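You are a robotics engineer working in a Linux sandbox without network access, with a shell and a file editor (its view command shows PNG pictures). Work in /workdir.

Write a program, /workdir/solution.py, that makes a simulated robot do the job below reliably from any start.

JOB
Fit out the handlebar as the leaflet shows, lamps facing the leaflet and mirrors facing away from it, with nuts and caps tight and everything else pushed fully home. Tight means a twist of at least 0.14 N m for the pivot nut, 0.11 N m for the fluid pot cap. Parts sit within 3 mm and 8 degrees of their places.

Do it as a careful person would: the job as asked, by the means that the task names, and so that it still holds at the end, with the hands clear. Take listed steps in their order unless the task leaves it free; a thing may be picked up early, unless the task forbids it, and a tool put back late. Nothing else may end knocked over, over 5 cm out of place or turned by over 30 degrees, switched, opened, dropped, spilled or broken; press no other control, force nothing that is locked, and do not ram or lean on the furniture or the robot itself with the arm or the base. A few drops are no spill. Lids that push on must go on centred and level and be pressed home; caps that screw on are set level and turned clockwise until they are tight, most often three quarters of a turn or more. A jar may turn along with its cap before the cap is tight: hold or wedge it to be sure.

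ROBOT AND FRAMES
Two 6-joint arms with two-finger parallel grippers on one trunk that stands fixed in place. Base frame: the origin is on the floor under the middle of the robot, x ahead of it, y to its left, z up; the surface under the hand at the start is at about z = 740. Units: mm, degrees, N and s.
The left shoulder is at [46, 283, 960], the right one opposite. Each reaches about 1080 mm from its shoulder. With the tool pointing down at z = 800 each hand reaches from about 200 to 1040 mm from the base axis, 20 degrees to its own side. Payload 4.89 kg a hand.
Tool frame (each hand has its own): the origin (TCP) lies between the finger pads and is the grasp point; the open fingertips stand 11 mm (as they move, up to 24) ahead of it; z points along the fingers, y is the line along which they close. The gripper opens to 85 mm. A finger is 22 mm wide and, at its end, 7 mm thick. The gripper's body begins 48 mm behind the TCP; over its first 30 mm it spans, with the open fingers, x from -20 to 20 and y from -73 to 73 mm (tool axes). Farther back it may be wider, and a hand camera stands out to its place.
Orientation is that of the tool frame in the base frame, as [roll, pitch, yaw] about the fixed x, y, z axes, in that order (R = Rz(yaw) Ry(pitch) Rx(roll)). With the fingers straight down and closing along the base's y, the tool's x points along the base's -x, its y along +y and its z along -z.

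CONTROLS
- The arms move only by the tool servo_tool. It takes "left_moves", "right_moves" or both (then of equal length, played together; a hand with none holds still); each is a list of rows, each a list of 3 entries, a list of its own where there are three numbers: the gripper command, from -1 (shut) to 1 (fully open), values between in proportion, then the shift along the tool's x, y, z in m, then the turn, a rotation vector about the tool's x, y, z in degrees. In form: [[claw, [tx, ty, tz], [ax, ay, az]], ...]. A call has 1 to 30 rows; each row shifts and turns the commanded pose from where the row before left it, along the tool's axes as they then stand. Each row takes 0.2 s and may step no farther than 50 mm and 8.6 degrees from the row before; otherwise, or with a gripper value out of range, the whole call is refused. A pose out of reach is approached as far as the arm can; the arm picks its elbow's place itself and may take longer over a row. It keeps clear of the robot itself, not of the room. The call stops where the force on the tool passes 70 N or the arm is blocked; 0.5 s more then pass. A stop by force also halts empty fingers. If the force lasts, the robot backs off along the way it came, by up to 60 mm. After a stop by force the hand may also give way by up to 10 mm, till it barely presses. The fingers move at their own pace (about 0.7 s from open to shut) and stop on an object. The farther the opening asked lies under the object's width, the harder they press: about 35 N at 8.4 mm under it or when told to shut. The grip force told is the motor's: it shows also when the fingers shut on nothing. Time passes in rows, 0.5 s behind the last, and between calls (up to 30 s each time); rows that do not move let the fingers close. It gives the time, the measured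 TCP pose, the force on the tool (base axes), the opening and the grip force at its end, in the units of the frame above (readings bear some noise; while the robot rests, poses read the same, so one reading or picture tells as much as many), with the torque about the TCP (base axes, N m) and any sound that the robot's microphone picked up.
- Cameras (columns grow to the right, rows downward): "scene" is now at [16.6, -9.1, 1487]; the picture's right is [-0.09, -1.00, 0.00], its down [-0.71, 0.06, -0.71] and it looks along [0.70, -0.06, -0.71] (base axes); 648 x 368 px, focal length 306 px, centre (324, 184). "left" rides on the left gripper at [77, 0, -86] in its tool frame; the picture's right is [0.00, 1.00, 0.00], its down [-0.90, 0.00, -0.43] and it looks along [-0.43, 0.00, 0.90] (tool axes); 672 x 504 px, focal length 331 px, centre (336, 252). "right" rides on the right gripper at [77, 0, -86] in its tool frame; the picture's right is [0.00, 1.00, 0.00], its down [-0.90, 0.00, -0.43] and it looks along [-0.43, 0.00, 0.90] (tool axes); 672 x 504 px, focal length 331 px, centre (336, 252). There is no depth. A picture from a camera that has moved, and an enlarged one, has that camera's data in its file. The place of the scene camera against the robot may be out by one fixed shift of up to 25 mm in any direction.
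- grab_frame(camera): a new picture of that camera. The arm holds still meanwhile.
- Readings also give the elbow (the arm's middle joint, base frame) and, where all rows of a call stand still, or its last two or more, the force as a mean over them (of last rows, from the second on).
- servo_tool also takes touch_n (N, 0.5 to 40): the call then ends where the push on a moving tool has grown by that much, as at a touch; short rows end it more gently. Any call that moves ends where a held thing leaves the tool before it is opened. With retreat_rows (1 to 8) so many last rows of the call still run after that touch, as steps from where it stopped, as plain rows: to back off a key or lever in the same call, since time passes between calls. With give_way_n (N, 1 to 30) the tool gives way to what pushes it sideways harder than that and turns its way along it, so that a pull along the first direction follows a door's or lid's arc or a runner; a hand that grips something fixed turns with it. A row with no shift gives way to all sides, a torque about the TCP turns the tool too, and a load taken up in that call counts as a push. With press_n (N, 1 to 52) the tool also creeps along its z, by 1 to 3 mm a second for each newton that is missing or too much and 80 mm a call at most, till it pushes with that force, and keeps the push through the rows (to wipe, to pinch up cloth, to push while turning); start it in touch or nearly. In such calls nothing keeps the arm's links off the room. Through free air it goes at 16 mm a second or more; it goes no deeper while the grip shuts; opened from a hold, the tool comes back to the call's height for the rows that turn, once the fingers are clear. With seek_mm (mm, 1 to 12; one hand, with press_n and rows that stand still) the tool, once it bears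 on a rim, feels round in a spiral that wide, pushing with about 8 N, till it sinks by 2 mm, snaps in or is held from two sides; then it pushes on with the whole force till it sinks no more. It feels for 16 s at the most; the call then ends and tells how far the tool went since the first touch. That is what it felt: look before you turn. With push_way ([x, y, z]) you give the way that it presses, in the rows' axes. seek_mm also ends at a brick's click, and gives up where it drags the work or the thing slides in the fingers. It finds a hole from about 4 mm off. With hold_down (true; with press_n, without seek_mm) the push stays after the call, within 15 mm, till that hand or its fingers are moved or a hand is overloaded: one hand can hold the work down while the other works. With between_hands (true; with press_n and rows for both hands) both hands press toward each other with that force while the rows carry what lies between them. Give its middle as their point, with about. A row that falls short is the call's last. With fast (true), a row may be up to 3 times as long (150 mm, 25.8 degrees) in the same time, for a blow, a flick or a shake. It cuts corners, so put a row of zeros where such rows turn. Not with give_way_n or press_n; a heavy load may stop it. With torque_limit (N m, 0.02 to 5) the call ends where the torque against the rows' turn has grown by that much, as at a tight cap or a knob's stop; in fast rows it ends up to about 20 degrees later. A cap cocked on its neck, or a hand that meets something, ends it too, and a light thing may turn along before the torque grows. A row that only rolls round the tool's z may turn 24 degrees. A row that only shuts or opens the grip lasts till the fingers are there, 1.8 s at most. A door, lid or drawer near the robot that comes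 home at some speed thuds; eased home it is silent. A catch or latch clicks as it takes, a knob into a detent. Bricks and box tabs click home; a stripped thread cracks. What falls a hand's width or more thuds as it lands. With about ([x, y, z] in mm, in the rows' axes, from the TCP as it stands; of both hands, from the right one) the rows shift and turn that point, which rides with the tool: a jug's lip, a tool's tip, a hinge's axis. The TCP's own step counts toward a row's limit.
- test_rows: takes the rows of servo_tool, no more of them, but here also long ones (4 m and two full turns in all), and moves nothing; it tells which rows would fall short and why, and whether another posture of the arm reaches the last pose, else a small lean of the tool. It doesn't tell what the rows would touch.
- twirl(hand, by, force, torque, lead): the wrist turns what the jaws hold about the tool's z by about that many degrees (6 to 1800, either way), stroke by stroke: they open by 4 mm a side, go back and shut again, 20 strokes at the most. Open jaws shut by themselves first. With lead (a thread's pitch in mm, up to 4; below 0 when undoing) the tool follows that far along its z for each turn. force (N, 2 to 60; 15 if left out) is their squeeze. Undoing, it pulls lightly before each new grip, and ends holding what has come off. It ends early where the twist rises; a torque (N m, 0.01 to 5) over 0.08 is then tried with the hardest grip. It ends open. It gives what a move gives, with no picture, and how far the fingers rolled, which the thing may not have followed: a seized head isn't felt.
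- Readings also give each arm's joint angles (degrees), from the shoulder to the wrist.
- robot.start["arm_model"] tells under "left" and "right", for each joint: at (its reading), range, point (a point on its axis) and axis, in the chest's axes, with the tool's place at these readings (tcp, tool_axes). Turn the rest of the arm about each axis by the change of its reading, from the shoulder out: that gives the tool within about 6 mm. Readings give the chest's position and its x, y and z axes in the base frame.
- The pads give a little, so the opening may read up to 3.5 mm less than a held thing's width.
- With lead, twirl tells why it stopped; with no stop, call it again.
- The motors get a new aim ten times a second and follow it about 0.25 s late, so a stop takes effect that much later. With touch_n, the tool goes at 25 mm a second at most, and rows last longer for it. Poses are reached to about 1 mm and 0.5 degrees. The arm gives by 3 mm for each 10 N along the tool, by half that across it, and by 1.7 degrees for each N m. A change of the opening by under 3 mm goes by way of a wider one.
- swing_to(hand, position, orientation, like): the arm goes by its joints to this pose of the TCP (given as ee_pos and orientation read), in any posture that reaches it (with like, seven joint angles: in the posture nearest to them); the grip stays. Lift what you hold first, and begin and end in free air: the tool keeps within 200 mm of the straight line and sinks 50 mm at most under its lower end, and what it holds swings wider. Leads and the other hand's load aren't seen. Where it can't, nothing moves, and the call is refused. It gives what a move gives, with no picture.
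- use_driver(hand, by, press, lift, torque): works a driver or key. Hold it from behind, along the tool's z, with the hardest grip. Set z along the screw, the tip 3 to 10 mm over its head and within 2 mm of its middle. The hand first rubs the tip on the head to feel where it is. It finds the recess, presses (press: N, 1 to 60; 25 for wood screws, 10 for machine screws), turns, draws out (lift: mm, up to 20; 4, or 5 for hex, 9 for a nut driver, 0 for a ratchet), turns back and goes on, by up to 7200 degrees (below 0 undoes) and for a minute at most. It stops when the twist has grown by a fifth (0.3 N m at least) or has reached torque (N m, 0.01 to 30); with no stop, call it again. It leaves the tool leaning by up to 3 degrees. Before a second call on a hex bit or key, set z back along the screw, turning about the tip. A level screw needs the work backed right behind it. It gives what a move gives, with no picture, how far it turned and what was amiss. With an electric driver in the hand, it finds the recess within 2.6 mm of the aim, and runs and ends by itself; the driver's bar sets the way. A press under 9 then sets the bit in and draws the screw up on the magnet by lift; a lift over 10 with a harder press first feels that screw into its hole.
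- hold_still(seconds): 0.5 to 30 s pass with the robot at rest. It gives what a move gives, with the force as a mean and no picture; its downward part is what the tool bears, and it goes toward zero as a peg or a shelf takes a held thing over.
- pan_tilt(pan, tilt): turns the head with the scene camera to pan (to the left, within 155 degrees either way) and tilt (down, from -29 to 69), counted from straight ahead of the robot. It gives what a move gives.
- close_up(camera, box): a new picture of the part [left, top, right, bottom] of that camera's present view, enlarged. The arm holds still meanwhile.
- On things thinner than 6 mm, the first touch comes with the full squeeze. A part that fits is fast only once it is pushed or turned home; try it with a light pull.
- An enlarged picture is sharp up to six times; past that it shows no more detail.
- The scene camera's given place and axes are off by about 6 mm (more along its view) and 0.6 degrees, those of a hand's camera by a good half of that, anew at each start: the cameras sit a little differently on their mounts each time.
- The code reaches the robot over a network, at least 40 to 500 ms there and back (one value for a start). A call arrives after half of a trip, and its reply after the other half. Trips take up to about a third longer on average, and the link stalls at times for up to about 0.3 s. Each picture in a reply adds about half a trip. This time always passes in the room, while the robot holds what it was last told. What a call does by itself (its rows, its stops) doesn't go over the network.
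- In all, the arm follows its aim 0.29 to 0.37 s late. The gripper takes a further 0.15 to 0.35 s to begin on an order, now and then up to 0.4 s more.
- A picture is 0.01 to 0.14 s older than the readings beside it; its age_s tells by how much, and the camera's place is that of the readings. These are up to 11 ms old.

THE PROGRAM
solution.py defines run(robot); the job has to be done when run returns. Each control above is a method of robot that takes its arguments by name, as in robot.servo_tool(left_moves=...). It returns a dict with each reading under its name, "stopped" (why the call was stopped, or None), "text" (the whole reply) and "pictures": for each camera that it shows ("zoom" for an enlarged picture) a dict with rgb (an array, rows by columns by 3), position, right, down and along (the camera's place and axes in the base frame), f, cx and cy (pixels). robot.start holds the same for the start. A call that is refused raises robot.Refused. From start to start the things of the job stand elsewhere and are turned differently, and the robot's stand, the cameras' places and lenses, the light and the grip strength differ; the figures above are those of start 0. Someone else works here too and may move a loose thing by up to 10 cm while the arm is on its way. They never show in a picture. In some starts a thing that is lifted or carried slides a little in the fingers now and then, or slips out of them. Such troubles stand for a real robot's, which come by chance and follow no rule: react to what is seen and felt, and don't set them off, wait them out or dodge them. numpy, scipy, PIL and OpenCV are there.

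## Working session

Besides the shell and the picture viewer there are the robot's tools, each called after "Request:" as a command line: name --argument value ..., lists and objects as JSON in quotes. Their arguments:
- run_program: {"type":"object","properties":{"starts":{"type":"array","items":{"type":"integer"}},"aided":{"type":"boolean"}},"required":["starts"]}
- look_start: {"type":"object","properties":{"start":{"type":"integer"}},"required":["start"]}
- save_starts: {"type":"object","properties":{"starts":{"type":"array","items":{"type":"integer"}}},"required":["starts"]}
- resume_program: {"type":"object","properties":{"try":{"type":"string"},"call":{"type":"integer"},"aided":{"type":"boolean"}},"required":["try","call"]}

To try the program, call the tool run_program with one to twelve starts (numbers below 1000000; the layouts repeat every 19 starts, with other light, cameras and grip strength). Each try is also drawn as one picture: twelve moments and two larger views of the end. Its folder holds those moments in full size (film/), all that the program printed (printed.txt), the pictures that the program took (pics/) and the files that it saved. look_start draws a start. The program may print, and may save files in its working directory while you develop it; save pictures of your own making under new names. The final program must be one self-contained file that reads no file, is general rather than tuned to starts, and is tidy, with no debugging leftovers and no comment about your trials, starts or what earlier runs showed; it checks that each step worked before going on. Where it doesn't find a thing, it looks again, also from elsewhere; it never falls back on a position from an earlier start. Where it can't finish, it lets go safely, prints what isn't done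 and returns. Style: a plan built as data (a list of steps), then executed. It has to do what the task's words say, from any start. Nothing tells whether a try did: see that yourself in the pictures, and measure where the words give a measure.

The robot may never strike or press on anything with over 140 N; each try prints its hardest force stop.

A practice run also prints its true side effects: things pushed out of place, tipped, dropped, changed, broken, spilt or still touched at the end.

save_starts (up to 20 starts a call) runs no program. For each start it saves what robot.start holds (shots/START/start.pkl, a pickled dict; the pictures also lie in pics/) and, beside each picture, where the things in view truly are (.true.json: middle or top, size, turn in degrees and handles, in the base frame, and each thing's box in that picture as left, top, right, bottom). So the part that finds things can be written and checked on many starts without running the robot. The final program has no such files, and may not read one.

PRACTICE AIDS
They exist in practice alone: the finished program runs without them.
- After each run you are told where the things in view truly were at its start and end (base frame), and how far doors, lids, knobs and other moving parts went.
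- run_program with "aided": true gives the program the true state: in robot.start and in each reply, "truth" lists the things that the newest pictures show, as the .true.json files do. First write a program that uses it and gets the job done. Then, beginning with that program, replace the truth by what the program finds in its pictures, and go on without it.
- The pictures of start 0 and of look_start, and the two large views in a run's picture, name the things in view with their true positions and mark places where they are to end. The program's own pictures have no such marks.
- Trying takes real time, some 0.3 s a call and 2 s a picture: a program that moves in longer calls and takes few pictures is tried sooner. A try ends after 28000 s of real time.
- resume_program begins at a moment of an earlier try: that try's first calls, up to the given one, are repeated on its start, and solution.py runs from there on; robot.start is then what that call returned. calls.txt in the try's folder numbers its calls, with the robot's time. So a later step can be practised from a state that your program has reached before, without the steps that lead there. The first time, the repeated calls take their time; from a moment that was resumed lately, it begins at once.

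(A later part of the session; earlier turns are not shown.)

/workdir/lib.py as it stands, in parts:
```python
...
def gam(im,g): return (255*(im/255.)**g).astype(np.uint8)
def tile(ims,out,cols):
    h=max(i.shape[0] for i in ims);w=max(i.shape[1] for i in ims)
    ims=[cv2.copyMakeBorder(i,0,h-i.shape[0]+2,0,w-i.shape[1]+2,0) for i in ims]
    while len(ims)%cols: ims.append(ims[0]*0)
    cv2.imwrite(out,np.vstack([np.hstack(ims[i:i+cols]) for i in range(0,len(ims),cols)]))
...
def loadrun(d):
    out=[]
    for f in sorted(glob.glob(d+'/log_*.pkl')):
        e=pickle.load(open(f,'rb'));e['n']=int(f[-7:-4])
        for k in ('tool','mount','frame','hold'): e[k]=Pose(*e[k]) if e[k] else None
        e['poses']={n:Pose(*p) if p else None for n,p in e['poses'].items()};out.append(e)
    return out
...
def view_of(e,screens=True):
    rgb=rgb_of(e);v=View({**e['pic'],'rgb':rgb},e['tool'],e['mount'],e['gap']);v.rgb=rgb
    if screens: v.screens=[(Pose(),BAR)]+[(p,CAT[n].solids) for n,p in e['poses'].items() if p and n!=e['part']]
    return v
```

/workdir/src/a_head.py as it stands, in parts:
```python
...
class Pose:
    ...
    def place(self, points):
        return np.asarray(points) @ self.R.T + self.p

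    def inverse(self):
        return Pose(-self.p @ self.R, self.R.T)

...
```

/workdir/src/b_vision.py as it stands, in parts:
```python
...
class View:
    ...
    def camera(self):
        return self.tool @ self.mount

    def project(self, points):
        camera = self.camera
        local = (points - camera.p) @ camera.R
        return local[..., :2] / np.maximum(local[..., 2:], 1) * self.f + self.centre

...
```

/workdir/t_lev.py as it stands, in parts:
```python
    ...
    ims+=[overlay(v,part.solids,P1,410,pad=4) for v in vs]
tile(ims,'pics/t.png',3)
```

Request:
run_program --starts '[58,59,69,61]' --aided true

```text
start 58: the program ran to its end; ended at 1324 s after 380 calls; force stops 0; side effects: none; picture: runs/022_start58/film.png
truly, at the start (base frame, mm): ribbed grip middle [579.0, 258.0, 764.0], turned -180.0 degrees; brake lever middle [660.0, 148.0, 755.0], turned 90.0 degrees; ribbed grip middle [579.0, -338.0, 764.0], turned 0.0 degrees; brake lever middle [646.0, -231.0, 755.0], turned -95.0 degrees; bar-end weight middle [580.0, 376.0, 764.0], turned -180.0 degrees; yellow-button switch pod middle [578.0, 120.0, 764.0], turned -168.0 degrees; bar-end weight middle [580.0, -456.0, 764.0], turned 0.0 degrees; red-button switch pod middle [553.0, -218.0, 766.0], turned -8.0 degrees; handlebar mirror middle [846.0, 340.0, 836.0], turned -90.0 degrees; pivot nut middle [629.0, -38.0, 750.0], turned -102.0 degrees; fluid pot cap middle [639.0, 28.0, 747.0], turned -125.0 degrees; indicator lamp middle [659.0, 388.0, 770.0], turned -90.0 degrees; handlebar mirror middle [846.0, -420.0, 836.0], turned -90.0 degrees; pivot nut middle [534.0, -82.0, 750.0], turned -95.0 degrees; fluid pot cap middle [539.0, -20.0, 747.0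], turned -106.0 degrees; indicator lamp middle [659.0, -468.0, 770.0], turned -90.0 degrees
truly, at the end (base frame, mm): ribbed grip middle [740.0, 200.0, 839.0], turned -180.0 degrees; brake lever middle [800.0, 161.0, 840.0], turned 91.0 degrees; ribbed grip middle [740.0, -280.0, 839.0], turned 0.0 degrees; brake lever middle [799.0, -240.0, 840.0], turned -92.0 degrees; bar-end weight middle [740.0, 264.0, 840.0], turned -180.0 degrees; yellow-button switch pod middle [738.0, 126.0, 842.0], turned -180.0 degrees; bar-end weight middle [740.0, -344.0, 840.0], turned 0.0 degrees; red-button switch pod middle [739.0, -206.0, 844.0], turned 0.0 degrees; handlebar mirror middle [741.0, 88.0, 945.0], turned -90.0 degrees; fluid pot cap middle [740.0, 40.0, 875.0], turned -120.0 degrees; indicator lamp middle [799.0, 32.0, 850.0], turned -90.0 degrees; handlebar mirror middle [741.0, -168.0, 945.0], turned -90.0 degrees; pivot nut middle [796.0, -168.0, 856.0], turned -117.0 degrees; fluid pot cap middle [740.0, -120.0, 875.0], turned -102.0 degrees; indicator lamp middle [799.0, -112.0, 850.0], turned -90.0 degrees; blue key middle [688.0, -40.0, 837.0], turned -90.0 degrees
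ap 24.0
1208    #80 measure_hold true [800.0, 31.0, 878.0] -91.0 0 minus est [-0.3, -0.6, -0.4]
1210    feel [1.1, -0.5, 10.5] F [-1, 0, 0] gap 24.0 S
1214    heard snap
1214    seek [-0.0, 0.7, 0.1] F [0, -1, 1] gap 24.0 S
1215    press [0.1, 0.7, 0.1] F [-4, 2, 18] gap 24.0 
1217    unload [0.1, 0.7, 0.1] F [0, 0, 0] gap 24.0 
1221    #81 check_home true [799.0, 32.0, 850.0] -90.0 0 minus est [139.9, -356.3, 79.8]
1221    home? match 0.81 short 0.1
1221 HEADLAMP real 1629
1225    sighted [-82.0, 338.3, -94.0] [0.0, 0.0, 0.2] grasp cost 0.0 tilt 0 twist 89
1235    picked gap 38.7
1242    heard snap
1242    feel [0.4, 0.3, 0.5] F [0, 0, -2] gap 38.7 S
1243    press [0.4, 0.3, 0.4] F [-2, 2, 19] gap 38.7 
1246    unload [0.4, 0.3, 0.4] F [4, -1, 2] gap 38.7 
1248    missed by [0.9, 0.0, -3.4] [4.0, -1.0, 0.0]
1250    home? match 0.75 short -0.7
1250 LEFT MIRROR real 1672
1255    missed by [-2.6, 0.8, 1.5] [-0.0, 0.0, 0.0]
1255    #86 sight true [846.0, 340.0, 836.0] -90.0 0 minus est [-0.4, -0.1, 0.1]
1255    sighted [104.2, 380.4, -94.0] [0.0, 0.0, 0.5] grasp cost 0.0 tilt 39 twist 0
1262    #87 pick_up true [846.0, 339.0, 836.0] -90.0 0 minus est [-0.4, -1.5, 0.1]
1265    picked gap 17.8
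1268    #88 measure_hold true [742.0, 87.0, 973.0] -90.0 0 minus est [0.1, -0.2, -0.0]
1270    feel [-0.1, -0.6, 12.2] F [1, 0, -1] gap 17.8 S
1274    heard snap
1274    seek [-0.1, 0.1, -0.2] F [0, 0, 1] gap 17.8 S
1275    press [0.2, 0.0, -0.3] F [-1, 1, 18] gap 17.8 
1277    unload [0.1, 0.0, -0.3] F [1, 1, 2] gap 17.8 
1281    #89 check_home true [741.0, 88.0, 945.0] -90.0 0 minus est [-105.4, -252.5, 109.1]
1281    home? match 0.92 short -0.1
1281 RIGHT MIRROR real 1717
1287    missed by [1.8, 3.3, -0.4] [0.0, 1.0, 0.0]
1293    #90 sight true [846.0, -420.0, 836.0] -90.0 0 minus est [0.1, -0.4, -0.0]
1293    sighted [106.0, -379.7, -94.0] [0.0, 0.0, -0.7] grasp cost 0.0 tilt 40 twist 0
1300    #91 pick_up true [846.0, -419.0, 836.0] -90.0 0 minus est [-0.7, 0.6, -0.0]
1303    picked gap 18.0
1306    #92 measure_hold true [741.0, -167.0, 975.0] -89.0 1 minus est [-0.5, -0.2, 0.4]
1308    feel [0.5, 0.1, 11.3] F [0, 0, -2] gap 18.0 S
1311    heard snap
1311    seek [0.5, 0.2, -0.0] F [-1, -1, 2] gap 18.0 S
1312    press [0.7, 0.2, -0.1] F [-1, -2, 15] gap 18.0 
1314    unload [0.6, 0.1, -0.2] F [-1, 0, 1] gap 18.0 
1318    #93 check_home true [741.0, -168.0, 945.0] -90.0 0 minus est [-105.7, 251.6, 109.0]
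1318    home? match 0.88 short 0.3
The handlebar is fitted out.

start 59: the program ran to its end; ended at 1296 s after 378 calls; force stops 0; side effects: none; picture: runs/022_start59/film.png
truly, at the start (base frame, mm): ribbed grip middle [579.0, 258.0, 764.0], turned 180.0 degrees; brake lever middle [660.0, 148.0, 755.0], turned 90.0 degrees; ribbed grip middle [579.0, -338.0, 764.0], turned 0.0 degrees; brake lever middle [651.0, -228.0, 755.0], turned -94.0 degrees; bar-end weight middle [580.0, 376.0, 764.0], turned -180.0 degrees; yellow-button switch pod middle [545.0, 136.0, 764.0], turned -179.0 degrees; bar-end weight middle [580.0, -456.0, 764.0], turned 0.0 degrees; red-button switch pod middle [550.0, -195.0, 766.0], turned -10.0 degrees; handlebar mirror middle [846.0, 340.0, 836.0], turned -90.0 degrees; pivot nut middle [532.0, -36.0, 750.0], turned -75.0 degrees; fluid pot cap middle [586.0, 10.0, 747.0], turned -91.0 degrees; indicator lamp middle [659.0, 388.0, 770.0], turned -90.0 degrees; handlebar mirror middle [846.0, -420.0, 836.0], turned -90.0 degrees; pivot nut middle [625.0, -72.0, 750.0], turned -74.0 degrees; fluid pot cap middle [563.0, -104.0, 747.0], turned -90.0 degrees; indicator lamp middle [659.0, -468.0, 770.0], turned -90.0 degrees
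truly, at the end (base frame, mm): ribbed grip middle [740.0, 201.0, 839.0], turned -180.0 degrees; brake lever middle [799.0, 161.0, 840.0], turned 92.0 degrees; ribbed grip middle [740.0, -280.0, 839.0], turned 0.0 degrees; brake lever middle [800.0, -241.0, 840.0], turned -92.0 degrees; bar-end weight middle [740.0, 264.0, 840.0], turned -180.0 degrees; yellow-button switch pod middle [738.0, 126.0, 842.0], turned -180.0 degrees; bar-end weight middle [740.0, -344.0, 840.0], turned 0.0 degrees; red-button switch pod middle [739.0, -206.0, 844.0], turned 0.0 degrees; handlebar mirror middle [741.0, 88.0, 945.0], turned -90.0 degrees; pivot nut middle [796.0, -168.0, 856.0], turned -54.0 degrees; fluid pot cap middle [740.0, 40.0, 875.0], turned -87.0 degrees; indicator lamp middle [799.0, 32.0, 850.0], turned -90.0 degrees; handlebar mirror middle [741.0, -168.0, 945.0], turned -90.0 degrees; fluid pot cap middle [740.0, -120.0, 875.0], turned -84.0 degrees; indicator lamp middle [799.0, -112.0, 850.0], turned -90.0 degrees; blue key middle [688.0, -40.0, 837.0], turned -90.0 degrees
minus est [0.3, -0.4, -0.1]
1170    sighted [-82.1, 428.0, -94.0] [0.0, 0.0, 0.0] grasp cost 0.0 tilt 0 twist 89
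1177    #79 pick_up true [659.0, 388.0, 770.0] -90.0 0 minus est [0.1, -0.1, -0.1]
1180    picked gap 24.1
1184    #80 measure_hold true [799.0, 32.0, 877.0] -90.0 0 minus est [0.1, -0.3, -0.3]
1187    heard snap
1187    feel [-0.0, 0.1, 0.1] F [0, -3, 1] gap 24.1 S
1188    press [0.1, 0.1, 0.1] F [-3, -1, 16] gap 24.1 
1191    unload [-0.0, -0.0, 0.1] F [0, -3, 3] gap 24.1 
1192    missed by [-0.1, 1.1, -3.1] [0.0, 0.0, -0.0]
1195    #81 check_home true [799.0, 32.0, 850.0] -90.0 0 minus est [140.1, -356.1, 79.9]
1195    home? match 0.69 short 0.0
1195 HEADLAMP real 1520
1198    sighted [-81.6, 338.0, -94.0] [0.0, 0.0, 0.7] grasp cost 0.0 tilt 0 twist 89
1209    picked gap 39.3
1216    heard snap
1216    feel [0.8, -0.0, -0.3] F [-3, 3, -1] gap 39.3 S
1217    press [0.8, -0.0, -0.3] F [-2, 5, 17] gap 39.3 
1219    unload [0.6, -0.0, -0.4] F [-1, 4, 2] gap 38.6 
1221    missed by [1.3, -0.7, -3.5] [3.0, -1.0, 1.0]
1224    home? match 0.65 short -0.6
1224 LEFT MIRROR real 1558
1229    #86 sight true [846.0, 340.0, 836.0] -90.0 0 minus est [-0.3, -0.3, 0.2]
1229    sighted [105.2, 379.8, -94.0] [0.0, 0.0, 0.5] grasp cost 0.0 tilt 40 twist 0
1236    #87 pick_up true [846.0, 339.0, 836.0] -89.0 0 minus est [-0.9, -0.9, 0.2]
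1239    picked gap 18.2
1242    #88 measure_hold true [740.0, 88.0, 973.0] -90.0 0 minus est [-0.8, -0.3, 0.0]
1245    heard snap
1245    feel [0.2, -0.0, 0.5] F [3, -1, 0] gap 18.2 S
1247    press [0.4, -0.1, 0.4] F [2, 3, 17] gap 18.2 
1249    unload [0.4, 0.0, 0.4] F [3, -1, 1] gap 18.2 
1253    #89 check_home true [741.0, 88.0, 945.0] -90.0 0 minus est [-105.9, -251.9, 109.2]
1253    home? match 0.91 short 0.6
1253 RIGHT MIRROR real 1600
1264    #90 sight true [846.0, -420.0, 836.0] -90.0 0 minus est [0.3, -0.2, 0.9]
1264    sighted [106.1, -379.5, -94.0] [0.0, 0.0, 0.0] grasp cost 0.0 tilt 39 twist 0
1271    #91 pick_up true [846.0, -418.0, 836.0] -90.0 1 minus est [-1.1, 1.6, 0.9]
1274    picked gap 17.9
1278    #92 measure_hold true [739.0, -165.0, 975.0] -90.0 1 minus est [-1.4, 0.9, 1.3]
1282    heard snap
1282    feel [0.9, -0.0, 0.2] F [0, 0, -2] gap 17.9 S
1283    press [1.3, -0.1, 0.0] F [-2, -1, 18] gap 17.9 
1285    unload [1.3, -0.1, 0.1] F [2, 1, 1] gap 17.9 
1290    #93 check_home true [741.0, -168.0, 945.0] -90.0 0 minus est [-106.1, 251.6, 109.9]
1290    home? match 0.89 short 0.2
The handlebar is fitted out.

start 69: the program ran to its end; ended at 1419 s after 405 calls; force stops 0; side effects: none; picture: runs/022_start69/film.png
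truly, at the start (base frame, mm): ribbed grip middle [579.0, 258.0, 764.0], turned 180.0 degrees; brake lever middle [659.0, 146.0, 755.0], turned 89.0 degrees; ribbed grip middle [579.0, -338.0, 764.0], turned 0.0 degrees; brake lever middle [648.0, -226.0, 755.0], turned -97.0 degrees; bar-end weight middle [580.0, 376.0, 764.0], turned -180.0 degrees; yellow-button switch pod middle [556.0, 141.0, 764.0], turned 167.0 degrees; bar-end weight middle [580.0, -456.0, 764.0], turned 0.0 degrees; red-button switch pod middle [571.0, -196.0, 766.0], turned 0.0 degrees; handlebar mirror middle [846.0, 340.0, 836.0], turned -90.0 degrees; pivot nut middle [715.0, 91.0, 750.0], turned -103.0 degrees; fluid pot cap middle [584.0, 34.0, 747.0], turned -98.0 degrees; indicator lamp middle [659.0, 388.0, 770.0], turned -90.0 degrees; handlebar mirror middle [846.0, -420.0, 836.0], turned -90.0 degrees; pivot nut middle [537.0, -121.0, 750.0], turned -85.0 degrees; fluid pot cap middle [593.0, -106.0, 747.0], turned -78.0 degrees; indicator lamp middle [659.0, -468.0, 770.0], turned -90.0 degrees
truly, at the end (base frame, mm): ribbed grip middle [740.0, 200.0, 839.0], turned 180.0 degrees; brake lever middle [799.0, 161.0, 840.0], turned 93.0 degrees; ribbed grip middle [740.0, -280.0, 839.0], turned 0.0 degrees; brake lever middle [800.0, -241.0, 840.0], turned -91.0 degrees; bar-end weight middle [740.0, 264.0, 840.0], turned 180.0 degrees; yellow-button switch pod middle [738.0, 126.0, 842.0], turned -180.0 degrees; bar-end weight middle [740.0, -344.0, 840.0], turned 0.0 degrees; red-button switch pod middle [739.0, -206.0, 844.0], turned 0.0 degrees; handlebar mirror middle [846.0, 340.0, 836.0], turned -90.0 degrees; pivot nut middle [796.0, 88.0, 856.0], turned 131.0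 degrees; fluid pot cap middle [740.0, 40.0, 875.0], turned -97.0 degrees; indicator lamp middle [659.0, 388.0, 770.0], turned -90.0 degrees; handlebar mirror middle [846.0, -420.0, 836.0], turned -90.0 degrees; pivot nut middle [796.0, -168.0, 856.0], turned -101.0 degrees; fluid pot cap middle [545.0, -182.0, 747.0], turned 75.0 degrees; indicator lamp middle [659.0, -468.0, 770.0], turned -90.0 degrees
[0.6, 9.9, 17.9] F [0, 1, 0] gap 30.0 
1189    #91 measure_hold true [740.0, -110.0, 893.0] 78.0 179 minus est [-0.3, -0.1, -0.1]
1192    feel [0.7, -0.4, 7.4] F [0, -1, 1] gap 30.0 S
1209    seek [2.2, 0.2, 7.1] F [-1, 2, 8] gap 30.0 
1210    feel [2.5, -0.1, 7.1] F [0, 0, 3] gap 30.0 S
1227    seek [3.2, 0.1, 7.0] F [-1, 2, 7] gap 30.0 
1228    feel [3.3, -0.7, 7.1] F [0, 0, 2] gap 30.0 S
1246    seek [4.5, 4.9, 6.9] F [-3, 0, 10] gap 30.0 
right cap: it stops 7 mm short of its home
1246    SET DOWN [-192.1, -143.6, -99.0] [1.7, -0.7, -1.9] tilt 1
1247    feel [4.9, 6.6, 19.4] F [-1, 0, 0] gap 30.0 
1251    #92 measure_hold true [549.0, -183.0, 774.0] 75.0 179 minus est [-0.4, -0.2, 0.2]
1251    SLID [0.1, -0.0, -1.1] [0.0, -0.2, -0.0]
1259    laid [-193.0, -143.0, -98.7] [1.9, -0.6, -2.0]
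1259    SEARCH right cap
1270    found [-192.6, -143.4, -99.7] [0.4, -0.3, -0.0] match 1.00
1276    sighted [-193.2, -143.2, -98.6] [0.8, -1.5, 0.3] grasp cost 0.0 tilt 1 twist -90
1283    #97 pick_up true [545.0, -182.0, 747.0] 75.0 180 minus est [-1.1, 0.3, -1.6]
1286    picked gap 29.8
1289    #98 measure_hold true [739.0, -121.0, 896.0] 75.0 178 minus est [0.4, -0.1, -1.5]
1291    feel [-2.1, -0.1, 9.0] F [0, 1, 0] gap 29.8 S
1308    seek [-1.7, 0.7, 8.6] F [-1, -1, 10] gap 29.8 
1309    feel [-1.3, 1.0, 8.8] F [0, 0, 1] gap 29.8 S
1326    seek [-0.9, 2.5, 8.2] F [-2, 0, 8] gap 29.8 
1327    feel [-0.7, 2.4, 8.4] F [0, 0, 2] gap 29.8 S
1345    seek [0.7, 7.9, 8.3] F [-3, 1, 8] gap 29.8 
right cap: it stops 8 mm short of its home
1346    feel [1.7, 8.6, 17.3] F [0, 1, 0] gap 29.8 
1346    #99 measure_hold true [741.0, -111.0, 891.0] 75.0 179 minus est [-0.4, 0.2, -1.5]
1349    feel [0.7, -0.6, 8.7] F [0, 0, 0] gap 29.8 S
1366    seek [1.3, 0.1, 8.6] F [1, 2, 8] gap 29.8 
1367    feel [1.4, -0.2, 8.8] F [0, 0, 1] gap 29.8 S
1384    seek [1.9, 0.2, 8.4] F [0, 1, 6] gap 29.8 
1385    feel [2.0, 0.0, 8.6] F [0, 0, 2] gap 29.8 S
1403    seek [-4.5, 1.5, 8.2] F [-1, -1, 11] gap 29.8 
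right cap: it stops 8 mm short of its home
1403    SET DOWN [-193.2, -143.2, -98.6] [0.8, -1.5, 0.3] tilt 1
1404    feel [-4.9, 2.7, 18.1] F [0, 0, 0] gap 29.8 
1407    #100 measure_hold true [544.0, -182.0, 774.0] 75.0 179 minus est [-0.2, -0.4, -1.2]
1415    laid [-193.6, -142.5, -98.1] [0.8, -1.6, 0.4]
Stopped: the right cap would not go on
1419    missed by [0.0, -0.4, 3.0] [0.0, 1.0, -1.0]
Not done: display, headlamp, left indicator, left mirror, right cap, right indicator, right mirror

start 61: the program ran to its end; ended at 1477 s after 385 calls; force stops 0; side effects: none; picture: runs/022_start61/film.png
truly, at the start (base frame, mm): ribbed grip middle [579.0, 258.0, 764.0], turned 180.0 degrees; brake lever middle [660.0, 148.0, 755.0], turned 90.0 degrees; ribbed grip middle [579.0, -338.0, 764.0], turned 0.0 degrees; brake lever middle [652.0, -228.0, 755.0], turned -92.0 degrees; bar-end weight middle [580.0, 376.0, 764.0], turned -180.0 degrees; yellow-button switch pod middle [580.0, 147.0, 764.0], turned -167.0 degrees; bar-end weight middle [580.0, -456.0, 764.0], turned 0.0 degrees; red-button switch pod middle [545.0, -201.0, 766.0], turned -4.0 degrees; handlebar mirror middle [846.0, 340.0, 836.0], turned -90.0 degrees; pivot nut middle [653.0, -64.0, 750.0], turned -107.0 degrees; fluid pot cap middle [560.0, 12.0, 747.0], turned -65.0 degrees; indicator lamp middle [659.0, 388.0, 770.0], turned -90.0 degrees; handlebar mirror middle [846.0, -420.0, 836.0], turned -90.0 degrees; pivot nut middle [595.0, -155.0, 750.0], turned -100.0 degrees; fluid pot cap middle [549.0, -136.0, 747.0], turned -81.0 degrees; indicator lamp middle [659.0, -468.0, 770.0], turned -90.0 degrees
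truly, at the end (base frame, mm): ribbed grip middle [740.0, 200.0, 839.0], turned 180.0 degrees; brake lever middle [800.0, 161.0, 840.0], turned 92.0 degrees; ribbed grip middle [740.0, -280.0, 839.0], turned 0.0 degrees; brake lever middle [800.0, -241.0, 840.0], turned -91.0 degrees; bar-end weight middle [740.0, 264.0, 840.0], turned 180.0 degrees; yellow-button switch pod middle [738.0, 126.0, 842.0], turned 180.0 degrees; bar-end weight middle [740.0, -344.0, 840.0], turned 0.0 degrees; red-button switch pod middle [738.0, -206.0, 844.0], turned 0.0 degrees; handlebar mirror middle [741.0, 88.0, 945.0], turned -90.0 degrees; fluid pot cap middle [740.0, 40.0, 875.0], turned -57.0 degrees; indicator lamp middle [799.0, 32.0, 850.0], turned -90.0 degrees; handlebar mirror middle [741.0, -168.0, 945.0], turned -90.0 degrees; pivot nut middle [796.0, -168.0, 856.0], turned -127.0 degrees; fluid pot cap middle [740.0, -120.0, 875.0], turned -73.0 degrees; indicator lamp middle [799.0, -112.0, 850.0], turned -90.0 degrees; blue key middle [688.0, -40.0, 837.0], turned -90.0 degrees
90.0 1 minus est [-0.4, 0.1, -0.6]
1347    picked gap 24.0
1351    #84 measure_hold true [800.0, 33.0, 876.0] -90.0 1 minus est [-0.3, 0.2, -1.0]
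1354    feel [0.3, 0.1, 10.1] F [-1, -1, 0] gap 24.0 S
1357    heard snap
1357    seek [0.2, -0.5, 0.1] F [0, 0, 1] gap 24.0 S
1358    press [0.3, -0.5, 0.0] F [-4, 1, 18] gap 24.0 
1361    unload [0.3, -0.5, 0.0] F [-1, 0, 3] gap 24.0 
1363    missed by [-0.0, 0.2, -3.2] [-0.0, 0.0, 0.0]
1365    #85 check_home true [799.0, 32.0, 850.0] -90.0 0 minus est [140.6, -355.9, 79.4]
1365    home? match 0.80 short -0.4
1365 HEADLAMP real 1785
1370    sighted [-81.4, 338.3, -94.0] [0.0, 0.0, 0.1] grasp cost 0.0 tilt 0 twist 89
1382    picked gap 39.3
1389    heard snap
1389    feel [0.3, 0.0, -0.0] F [-1, 1, -1] gap 39.3 S
1391    press [0.3, 0.1, -0.0] F [-2, 4, 18] gap 39.3 
1393    unload [0.3, 0.1, -0.0] F [-2, 3, 2] gap 39.3 
1396    missed by [1.1, -0.3, -3.2] [4.0, -0.0, 0.0]
1398    home? match 0.70 short -0.4
1398 LEFT MIRROR real 1834
1404    #90 sight true [846.0, 340.0, 836.0] -90.0 0 minus est [0.4, 0.1, -0.3]
1404    sighted [105.4, 379.7, -94.0] [0.0, 0.0, 1.1] grasp cost 0.0 tilt 40 twist -1
1412    #91 pick_up true [846.0, 340.0, 836.0] -89.0 0 minus est [-0.3, 0.0, -0.3]
1415    picked gap 17.7
1418    #92 measure_hold true [743.0, 88.0, 974.0] -90.0 0 minus est [0.2, -0.1, -0.6]
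1422    heard snap
1422    feel [-0.1, -0.1, 0.3] F [-1, 1, -2] gap 17.7 S
1423    press [0.2, -0.1, 0.1] F [-6, 3, 17] gap 17.7 
1426    unload [0.2, 0.0, 0.2] F [-6, 1, 2] gap 17.7 
1431    missed by [2.2, -0.4, -3.3] [0.0, 0.0, -0.0]
1431    #93 check_home true [741.0, 88.0, 945.0] -90.0 0 minus est [-105.3, -252.0, 108.7]
1431    home? match 0.90 short -0.3
1431 RIGHT MIRROR real 1885
1442    #94 sight true [846.0, -420.0, 836.0] -90.0 0 minus est [-0.7, 0.1, 0.4]
1442    sighted [105.4, -379.8, -94.0] [0.0, 0.0, -0.0] grasp cost 0.0 tilt 40 twist 0
1450    #95 pick_up true [846.0, -420.0, 836.0] -90.0 0 minus est [-1.0, -0.1, 0.4]
1454    picked gap 17.9
1457    #96 measure_hold true [742.0, -168.0, 974.0] -90.0 0 minus est [-0.4, 0.1, 0.6]
1460    feel [0.7, 0.0, 12.4] F [0, -1, 0] gap 17.9 S
1463    heard snap
1463    seek [0.3, 0.0, 0.2] F [-1, -1, 0] gap 17.9 S
1464    press [0.5, 0.0, 0.2] F [0, -1, 16] gap 17.9 
1466    unload [0.5, 0.0, 0.2] F [1, 0, 3] gap 17.9 
1471    #97 check_home true [741.0, -168.0, 945.0] -90.0 0 minus est [-106.0, 251.9, 109.4]
1471    home? match 0.88 short 0.6
The handlebar is fitted out.
```

```bash
cd /workdir; sed -n '/LEFT NUT/,/SET DOWN \[-192/p' runs/022_start69/printed.txt | cut -c1-170 | grep -v "missed by"; grep -h "^[a-z].*: \|SLID\|SEARCH\|out of line" runs/022_start{58,59,61}/printed.txt; sed -n '1,/LEFT NUT/p' runs/022_start69/printed.txt | grep "^[a-z].*: \|SLID\|SEARCH\|out of line\|survey"
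```

```text
 574 LEFT NUT real 791
 589    #53 sight true [715.0, 91.0, 750.0] -103.0 0 minus est [0.3, -0.2, 0.6]
 589    sighted [-25.4, 130.6, -100.0] [0.0, 0.0, 105.2] grasp cost 30.0 tilt 30 twist -15
 596    #54 pick_up true [715.0, 90.0, 750.0] -103.0 1 minus est [0.7, -0.5, 0.6]
 598    picked gap 20.6
 598    SET DOWN [-92.5, 56.7, -100.0] [0.0, 0.0, 0.0] tilt 29
 605    #55 measure_hold true [647.0, 15.0, 774.0] 152.0 0 minus est [-0.1, -0.5, 0.4]
 612    laid [-91.6, 55.7, -100.1] [0.1, -0.2, -0.1]
 612    SEARCH left nut
 616    #56 search true [648.0, 15.0, 750.0] 152.0 0 minus est 
 619    #57 search true [648.0, 15.0, 750.0] 152.0 0 minus est 
 623    #58 search true [648.0, 15.0, 750.0] 152.0 0 minus est 
 623    found [-90.9, 55.5, -100.4] [-0.2, -3.1, -0.0] match 0.96
 630    #59 sight true [648.0, 15.0, 750.0] 152.0 0 minus est [-0.5, -0.2, 1.0]
 630    sighted [-90.5, 55.4, -100.4] [-0.4, -4.4, -0.1] grasp cost 0.0 tilt 4 twist 90
 636    #60 pick_up true [650.0, 15.0, 751.0] 154.0 5 minus est [1.4, -0.1, 2.0]
 639    picked gap 20.4
 642    #61 measure_hold true [796.0, 89.0, 884.0] 154.0 1 minus est [0.0, 0.2, 1.9]
 645    feel [0.4, -0.6, 5.0] F [0, 0, 1] gap 20.4 S
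 649    seek [0.3, -0.8, 4.7] F [0, 0, 0] gap 20.4 S
 699       rolled 720.0
 749       rolled 720.0
 789       rolled 620.0
 789    twirl 2060 False [56.7, 127.4, 38.9] [-178.4, -14.7, -0.0] 31.0
 831       rolled 134.0
 831    STOP the twist at the wrist rose to the torque asked for [56.2, 127.9, 39.3] [13.5, 179.4, -0.0] 31.4
 831    twirl 900 True [56.2, 127.9, 39.3] [13.5, 179.4, -0.0] 31.4
 833    #62 check_home true [796.0, 88.0, 856.0] 131.0 0 minus est [-0.0, 0.6, -4.1]
 833    home? match 0.84 short 0.5
 837    #63 out_of_line true [796.0, 88.0, 856.0] 131.0 0 minus est [0.3, -0.2, 0.6]
 837    lever out of line by -0.0
 837 KEY real 1152
 841    sighted [-160.7, 1.1, -94.0] [0.0, 0.0, -0.1] grasp cost 0.0 tilt 0 twist 90
 850    picked gap 7.7
 856    feel [0.3, 0.0, 16.2] F [1, 1, 0] gap 7.7 S
 860    heard snap
 860    seek [-0.0, 0.6, -0.2] F [0, 0, 1] gap 7.7 S
 861    press [-0.0, 0.6, -0.3] F [-3, 2, 17] gap 7.7 
 863    unload [0.0, 0.6, -0.2] F [-3, 3, 1] gap 7.7 
 867    home? match 0.99 short -0.1
 867 LEFT CAP real 1192
 870    #68 sight true [584.0, 34.0, 747.0] -98.0 0 minus est [0.2, 0.2, 0.9]
 870    sighted [-156.0, 74.8, -100.0] [0.0, 0.0, -0.1] grasp cost 0.0 tilt 0 twist 90
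 878    #69 pick_up true [585.0, 34.0, 747.0] -98.0 0 minus est [1.2, -0.2, 0.9]
 880    picked gap 30.3
 883    #70 measure_hold true [741.0, 39.0, 897.0] -98.0 0 minus est [-0.4, -0.7, 1.2]
 885    feel [0.4, 0.7, 4.8] F [0, 0, 1] gap 30.3 S
 890    seek [0.2, 0.7, 4.5] F [0, 0, 1] gap 30.0 S
 942       rolled 720.0
 960       rolled 230.0
 960    twirl 950 False [-0.2, 79.9, 56.5] [168.9, 61.3, 0.7] 45.2
 994       rolled 106.0
 994    STOP the twist at the wrist rose to the torque asked for [-0.0, 79.8, 56.4] [-45.1, 173.7, 0.5] 45.4
 994    twirl 900 True [-0.0, 79.8, 56.4] [-45.1, 173.7, 0.5] 45.4
 996    #71 check_home true [740.0, 40.0, 875.0] -97.0 0 minus est [-0.1, -0.7, -3.6]
 996    home? match 0.67 short -0.0
 996 RIGHT CAP real 1355
1007    #72 sight true [593.0, -106.0, 747.0] -78.0 0 minus est [0.3, -0.7, -0.2]
1007    sighted [-147.4, -66.3, -100.0] [0.0, 0.0, 1.5] grasp cost 0.0 tilt 0 twist -91
right cap: it is not between the fingers
1017    SEARCH right cap
1022    #73 search true [531.0, -174.0, 747.0] -78.0 0 minus est 
1025    #74 search true [531.0, -174.0, 747.0] -78.0 0 minus est 
1029    #75 search true [531.0, -174.0, 747.0] -78.0 0 minus est 
1029    found [-208.1, -135.6, -86.6] [0.9, -179.1, 0.6] match 1.00
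1037    #76 sight true [531.0, -174.0, 747.0] -78.0 0 minus est [-0.2, 0.6, 0.0]
1037    sighted [-208.5, -135.4, -87.1] [-179.6, -1.7, 1.4] grasp cost 200.0 tilt 59 twist -91
1044    #77 pick_up true [531.0, -174.0, 747.0] -78.0 0 minus est [0.1, 0.4, 0.6]
1047    picked gap 30.5
1047    SET DOWN [-194.2, -149.9, -84.5] [-89.4, 11.8, -11.8] tilt 29
1053    #78 measure_hold true [545.0, -183.0, 783.0] -16.0 90 minus est [-0.1, -0.5, 0.2]
1060    laid [-192.9, -149.8, -84.9] [-89.4, 11.7, -11.9]
1060    SEARCH right cap
1064    #79 search true [548.0, -183.0, 756.0] -16.0 90 minus est 
1068    #80 search true [548.0, -183.0, 756.0] -16.0 90 minus est 
1071    #81 search true [548.0, -183.0, 756.0] -16.0 90 minus est 
1071    found [-193.3, -150.3, -84.7] [-78.3, 45.4, 22.8] match 1.00
1079    #82 sight true [548.0, -183.0, 756.0] -16.0 90 minus est [-0.0, -0.3, 0.3]
1079    sighted [-193.6, -149.9, -85.5] [-88.9, 11.8, -12.7] grasp cost 62.0 tilt 59 twist -74
1085    #83 pick_up true [547.0, -183.0, 756.0] -18.0 90 minus est [-0.7, -0.6, 1.1]
1088    picked gap 30.2
1088    SET DOWN [-192.5, -143.3, -100.0] [0.0, 0.0, 0.0] tilt 29
 634    lever out of line by 0.3
 855    lever out of line by 0.5
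 594    lever out of line by 0.6
 829    lever out of line by 0.1
left switch pod: it is not between the fingers
 168    SEARCH left switch pod
 723    lever out of line by 0.9
 959    lever out of line by 0.3
 574    lever out of line by 0.7
```

```bash
cd /workdir; cat > t1.py <<'E'
from lib import *
L={e['n']:e for e in loadrun('runs/022_start69')}
ims=[]
for n in (72,73,74,75,76,82,93,94,95,96,97,99):
    e=L[n];v=view_of(e);t=[t for t in e['truth'] if t['name']=='fluid pot cap' and t['centre'][1]<-50][0]
    c=v.project(e['frame'].inverse().place(t['centre']));r=22*v.f/np.linalg.norm(e['frame'].inverse().place(t['centre'])-v.camera.p)
    s=300/2/r;M=np.array([[s,0,150-s*c[0]],[0,s,150-s*c[1]]])
    im=cv2.warpAffine(gam(v.rgb[:,:,::-1],0.5),M,(300,300),flags=cv2.INTER_CUBIC);cv2.putText(im,'%d tilt %d'%(n,t['tilt']),(3,14),0,.5,(255,0,255));ims.append(im)
tile(ims,'pics/t.png',4)
E
timeout 100 python3 t1.py
```

```text
Traceback (most recent call last):
  File "/workdir/t1.py", line 5, in <module>
    e=L[n];v=view_of(e);t=[t for t in e['truth'] if t['name']=='fluid pot cap' and t['centre'][1]<-50][0]
                          ~~~~~~~~~~~~~~~~~~~~~~~~~~~~~~~~~~~~~~~~~~~~~~~~~~~~~~~~~~~~~~~~~~~~~~~~~~~~^^^
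IndexError: list index out of range
```

View /workdir/pics/t.png

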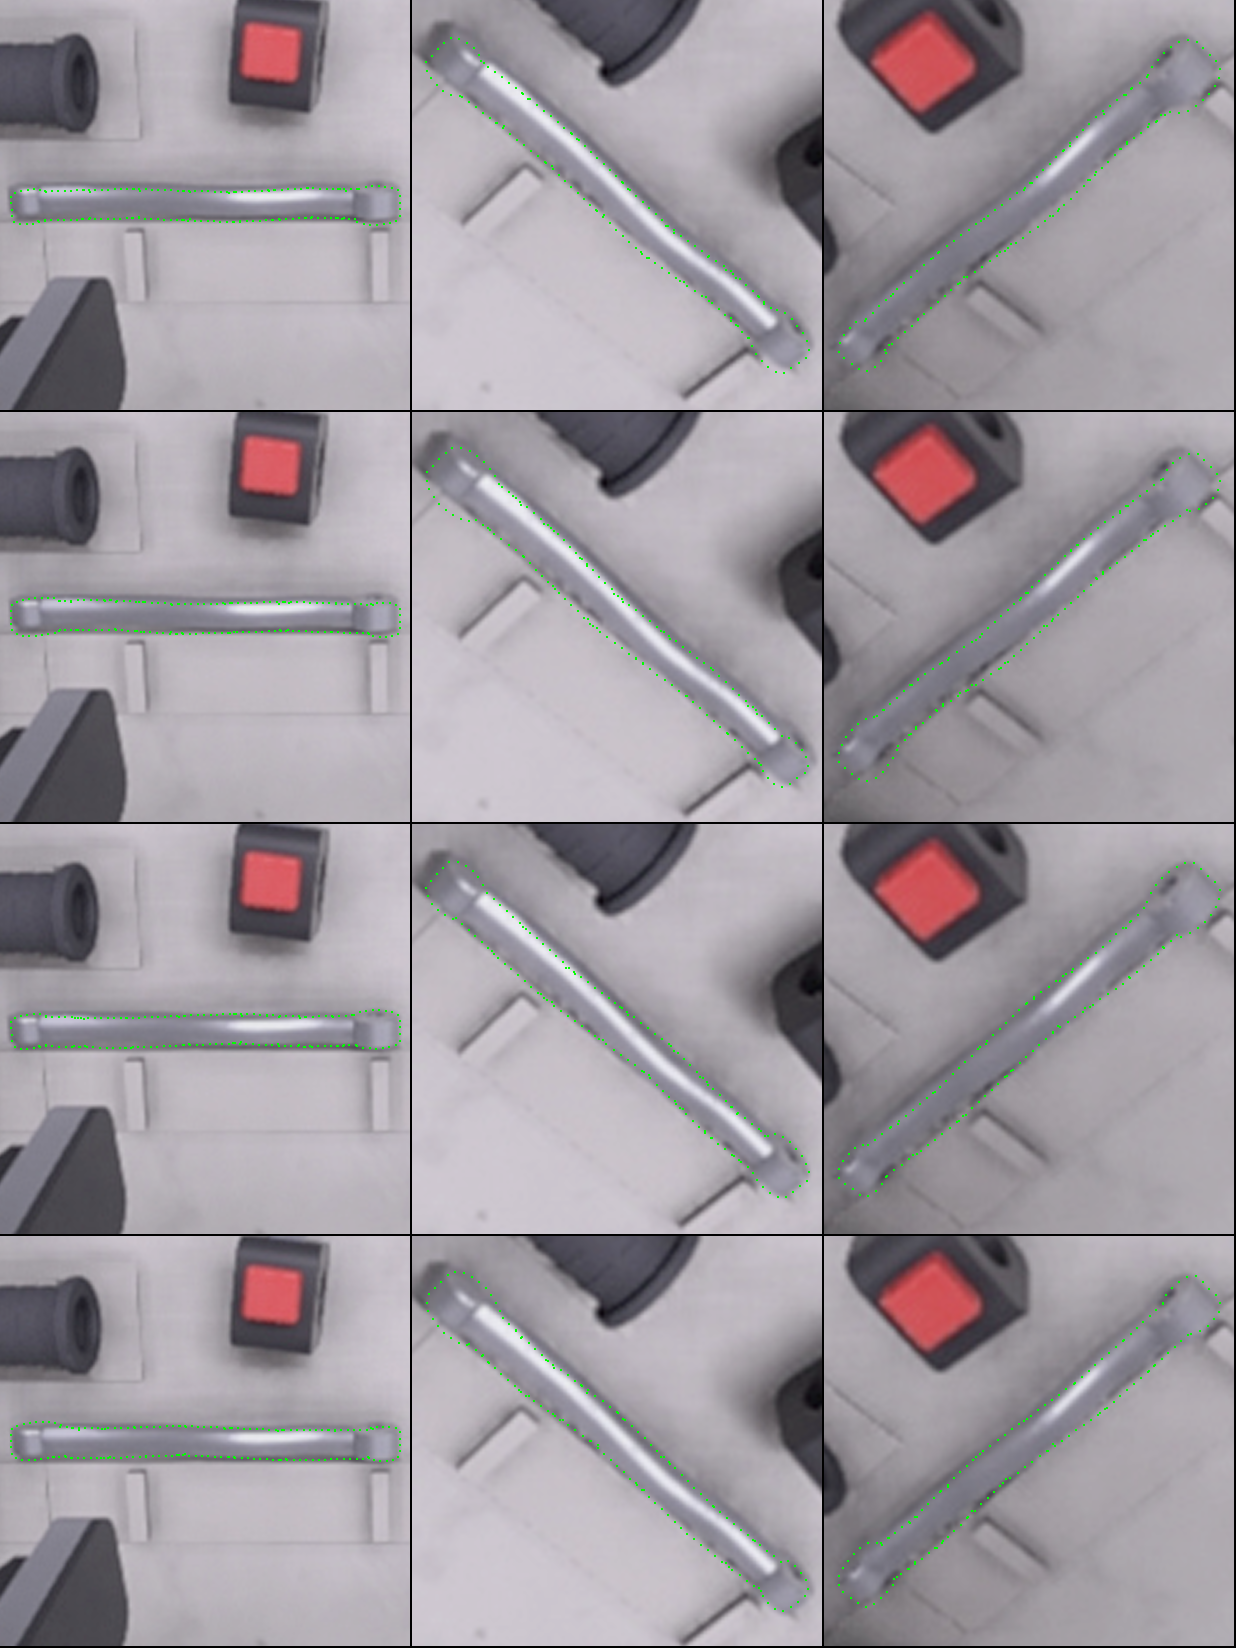

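```bash
cd /workdir; sed -i "s/t=\[t for t in e\['truth'\] if t\['name'\]=='fluid pot cap' and t\['centre'\]\[1\]<-50\]\[0\]/t=[t for t in e['truth'] if t['name']=='fluid pot cap' and t['centre'][1]<-50]\n    if not t: continue\n    t=t[0]/" t1.py; timeout 100 python3 t1.py
```

```text
(no output)
```

View /workdir/pics/t.png

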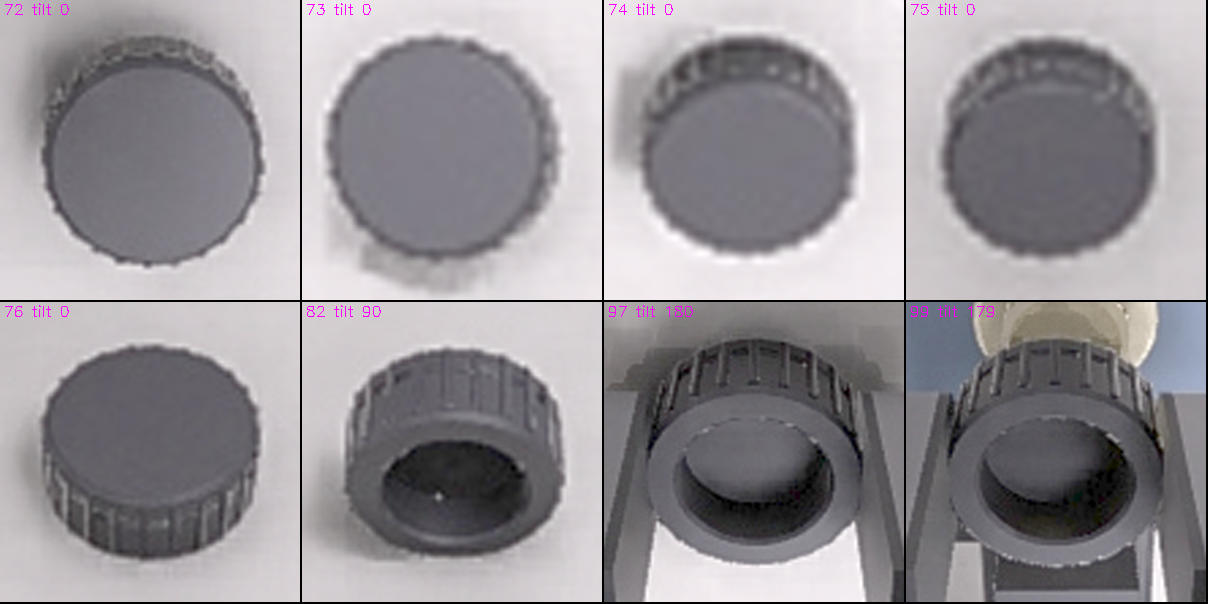

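```bash
cd /workdir; grep -n "close_up" -B8 -A8 zoomrun.py | head -70; ls runs/*/pics/*zoom*.json 2>/dev/null | head -3; ls data pics | head -60; grep -n "heard\|STOP\|: \|sighted\|SET DOWN\|picked\|laid\|true" runs/018_start29/printed.txt | cut -c1-150 | head -70
```

```text
17-    except robot.Refused as e:
18-        print('refused',tag,e); return
19-    print(tag,np.round(p),r[hand+'_ee_pos'],r[hand+'_joint angles'],r['stopped'])
20-    r=robot.grab_frame(camera=hand)
21-    names=[(t['name'],t['centre'],t['size'],t['yaw'],t['tilt'],{k:v for k,v in t.items() if k not in('name','centre','size','yaw','tilt')}) for t in r.get('truth',[])]
22-    for n in names:
23-        if n[:2] not in SEEN: SEEN.append(n[:2]); print('   ',n)
24-    for b in zooms:
25:        r=robot.close_up(camera=hand,box=list(b))
26-    return r
27-SEEN=[]
28-class Arm:
29-    def __init__(s,robot,hand):
30-        s.robot=robot;s.hand=hand;s.claw=1.0;s.take(robot.start)
31-    def take(s,r):
32-        s.r=r;s.p=np.array(r[s.hand+'_ee_pos'],float);s.R=Rot.from_euler('xyz',r[s.hand+'_orientation'],degrees=True).as_matrix();return r
33-    def rows(s,p,R,step=40,turn=8,p0=None,R0=None):
--
47-    def go(s,p,R=None,step=40,turn=8,still=0,**k):
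48-        R=s.R if R is None else R
49-        return s.servo(s.rows(p,R,step,turn)+[[s.claw,[0,0,0],[0,0,0]]]*still,**k)
50-    def look(s,eye,target,down=(1,0,0),zooms=(),tag=''):
51-        p,R=cam_pose(eye,target,down)
52-        r=s.go(p,R,still=1)
53-        print(tag,np.round(p,1),s.p,round(np.degrees(Rot.from_matrix(R.T@s.R).magnitude()),2),r['stopped'],list(r.get('pictures',{})))
54-        r=s.robot.grab_frame(camera=s.hand)
55:        for b in zooms: s.robot.close_up(camera=s.hand,box=list(b))
56-def Rz(a): return Rot.from_euler('z',a,degrees=True).as_matrix()
57-DOWN=np.diag([-1.,1,-1])
58-def zoom_at(robot,hand,p,R,X,rad):
59-    Rc=R@CAM_R;q=(np.asarray(X,float)-(p+R@CAM_P))@Rc
60-    u=q[0]/q[2]*331.4+336+(8 if hand=='right' else 0);v=q[1]/q[2]*331.4+252;h=max(42,rad*331.4/q[2]);w=h*4/3
61-    u=np.clip(u,w,672-w);v=np.clip(v,h,504-h)
62:    return robot.close_up(camera=hand,box=[int(u-w),int(v-h),int(u+w),int(v+h)])['pictures']['zoom']
63-def view(target,dist,elev,az):
64-    d=np.array([np.cos(np.radians(elev))*np.cos(np.radians(az)),np.cos(np.radians(elev))*np.sin(np.radians(az)),-np.sin(np.radians(elev))])
65-    eye=np.array(target)-dist*d
66-    down=Rz(az)@np.array([np.sin(np.radians(elev)),0,np.cos(np.radians(elev))])
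67-    return cam_pose(eye,target,down)
68-def run(robot):
69-    L=Arm(robot,'left');A=Arm(robot,'right')
70-    r=L.go([500,450,1100],DOWN)
runs/011_start0/pics/006_zoom.json
runs/011_start10/pics/006_zoom.json
runs/011_start12/pics/006_zoom.json
data:
cal11.pkl
mounts.pkl
mounts2.pkl

pics:
hold.png
home.png
leaf.png
t.png
3: 425    #1 search true [630.0, -237.0, 748.0] -90.0 90 minus est 
4: 448    #2 search true [630.0, -237.0, 748.0] -90.0 90 minus est 
5: 453    #3 search true [630.0, -237.0, 748.0] -90.0 90 minus est 
7: 467    #4 sight true [630.0, -237.0, 748.0] -90.0 90 minus est [-1.8, -0.3, -1.0]
8: 467    sighted [-104.2, -124.5, -89.0] [4.4, -89.0, -2.3] grasp cost 72.0 tilt 4 twist -91
9: 474    #5 pick_up true [630.0, -237.0, 748.0] -89.0 90 minus est [-1.2, -0.1, -2.2]
10: 477    picked gap 11.9
11: 477    SET DOWN [-141.0, -188.8, -94.0] [61.3, 5.4, 169.1] tilt 50
12: 487    #6 measure_hold true [599.0, -155.0, 773.0] 89.0 41 minus est [1.3, -0.6, -1.0]
13: 495    laid [-140.4, -188.7, -92.9] [60.7, 5.0, 169.3]
15: 500    #7 search true [611.0, -155.0, 748.0] 95.0 90 minus est 
16: 521    #8 search true [611.0, -155.0, 748.0] 95.0 90 minus est 
17: 526    #9 search true [611.0, -155.0, 748.0] 95.0 90 minus est 
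19: 543    #10 sight true [611.0, -155.0, 748.0] 95.0 90 minus est [0.3, 0.5, -1.5]
20: 543    sighted [-128.8, -188.8, -89.0] [126.7, 11.1, 126.8] grasp cost 102.0 tilt 5 twist -94
21: 550    #11 pick_up true [611.0, -155.0, 748.0] 95.0 90 minus est [-0.0, 0.5, -0.8]
22: 553    picked gap 11.9
23: 553    SET DOWN [-141.0, -188.8, -94.0] [61.3, 5.4, 169.1] tilt 50
24: 558    heard thud
25: 558    STOP stopped in row 17 (right hand): the held thing left the tool; the commanded pose is now the measured one [-157.8, -188.0, -45.4] [-100
26:right lever: stopped in row 17 (right hand): the held thing left the tool; the commanded pose is now the measured one
28: 568    #12 search true [668.0, -150.0, 757.0] 103.0 90 minus est 
29: 590    #13 search true [668.0, -150.0, 757.0] 103.0 90 minus est 
30: 594    #14 search true [668.0, -150.0, 757.0] 103.0 90 minus est 
32: 617    #15 sight true [668.0, -150.0, 757.0] 103.0 90 minus est [-0.7, 2.5, 0.4]
33: 621    #16 sight true [668.0, -150.0, 757.0] 103.0 90 minus est [-0.2, 0.6, -0.2]
34: 621    sighted [-48.7, -180.1, -77.9] [119.6, 12.6, -119.5] grasp cost 207.0 tilt 46 twist -103
35: 624    STOP stopped in row 3 (right hand): the force on the tool passed its limit at 70 N (the readings are from after the stop); the commanded po
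36:right lever: stopped in row 3 (right hand): the force on the tool passed its limit at 70 N (the readings are from after the stop); the commanded po
37: 636    #17 sight true [668.0, -150.0, 757.0] 103.0 90 minus est [-0.5, 0.7, 0.5]
38: 636    sighted [-48.6, -181.7, -77.9] [119.6, 12.5, -119.5] grasp cost 237.0 tilt 46 twist 76
39: 638    STOP stopped in row 3 (right hand): the force on the tool passed its limit at 70 N (the readings are from after the stop); the commanded po
40:right lever: stopped in row 3 (right hand): the force on the tool passed its limit at 70 N (the readings are from after the stop); the commanded po
41: 650    #18 sight true [668.0, -150.0, 757.0] 103.0 90 minus est [-0.6, 2.3, 0.5]
42: 650    sighted [-48.8, -180.2, -77.9] [119.6, 12.5, -119.5] grasp cost 207.0 tilt 46 twist -103
43:right lever: the fingers met something on the way to it
44: 665    #19 sight true [668.0, -150.0, 757.0] 103.0 90 minus est [-0.5, 0.8, 0.5]
45: 665    sighted [-48.7, -181.4, -77.9] [119.7, 12.4, -119.6] grasp cost 237.0 tilt 46 twist 76
46: 667    STOP stopped in row 3 (right hand): the force on the tool passed its limit at 70 N (the readings are from after the stop); the commanded po
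47:right lever: stopped in row 3 (right hand): the force on the tool passed its limit at 70 N (the readings are from after the stop); the commanded po
48: 679    #20 sight true [668.0, -150.0, 757.0] 103.0 90 minus est [-0.8, 2.0, 0.5]
49: 679    sighted [-48.9, -180.2, -77.9] [119.7, 12.5, -119.6] grasp cost 255.0 tilt 46 twist -103
50:right lever: the fingers met something on the way to it
51: 689    #21 sight true [668.0, -150.0, 757.0] 103.0 90 minus est [-0.4, 0.8, 0.5]
52: 689    sighted [-49.2, -180.6, -77.9] [119.7, 12.5, -119.6] grasp cost 255.0 tilt 46 twist -103
53:right lever: the fingers met something on the way to it
60:    for action,subject in PLAN[names.index('right lever'):names.index('right nut')+1 if 'right nut' else None]: action(b,subject)
69:<run_path>.Trouble: the right lever would not go on
```

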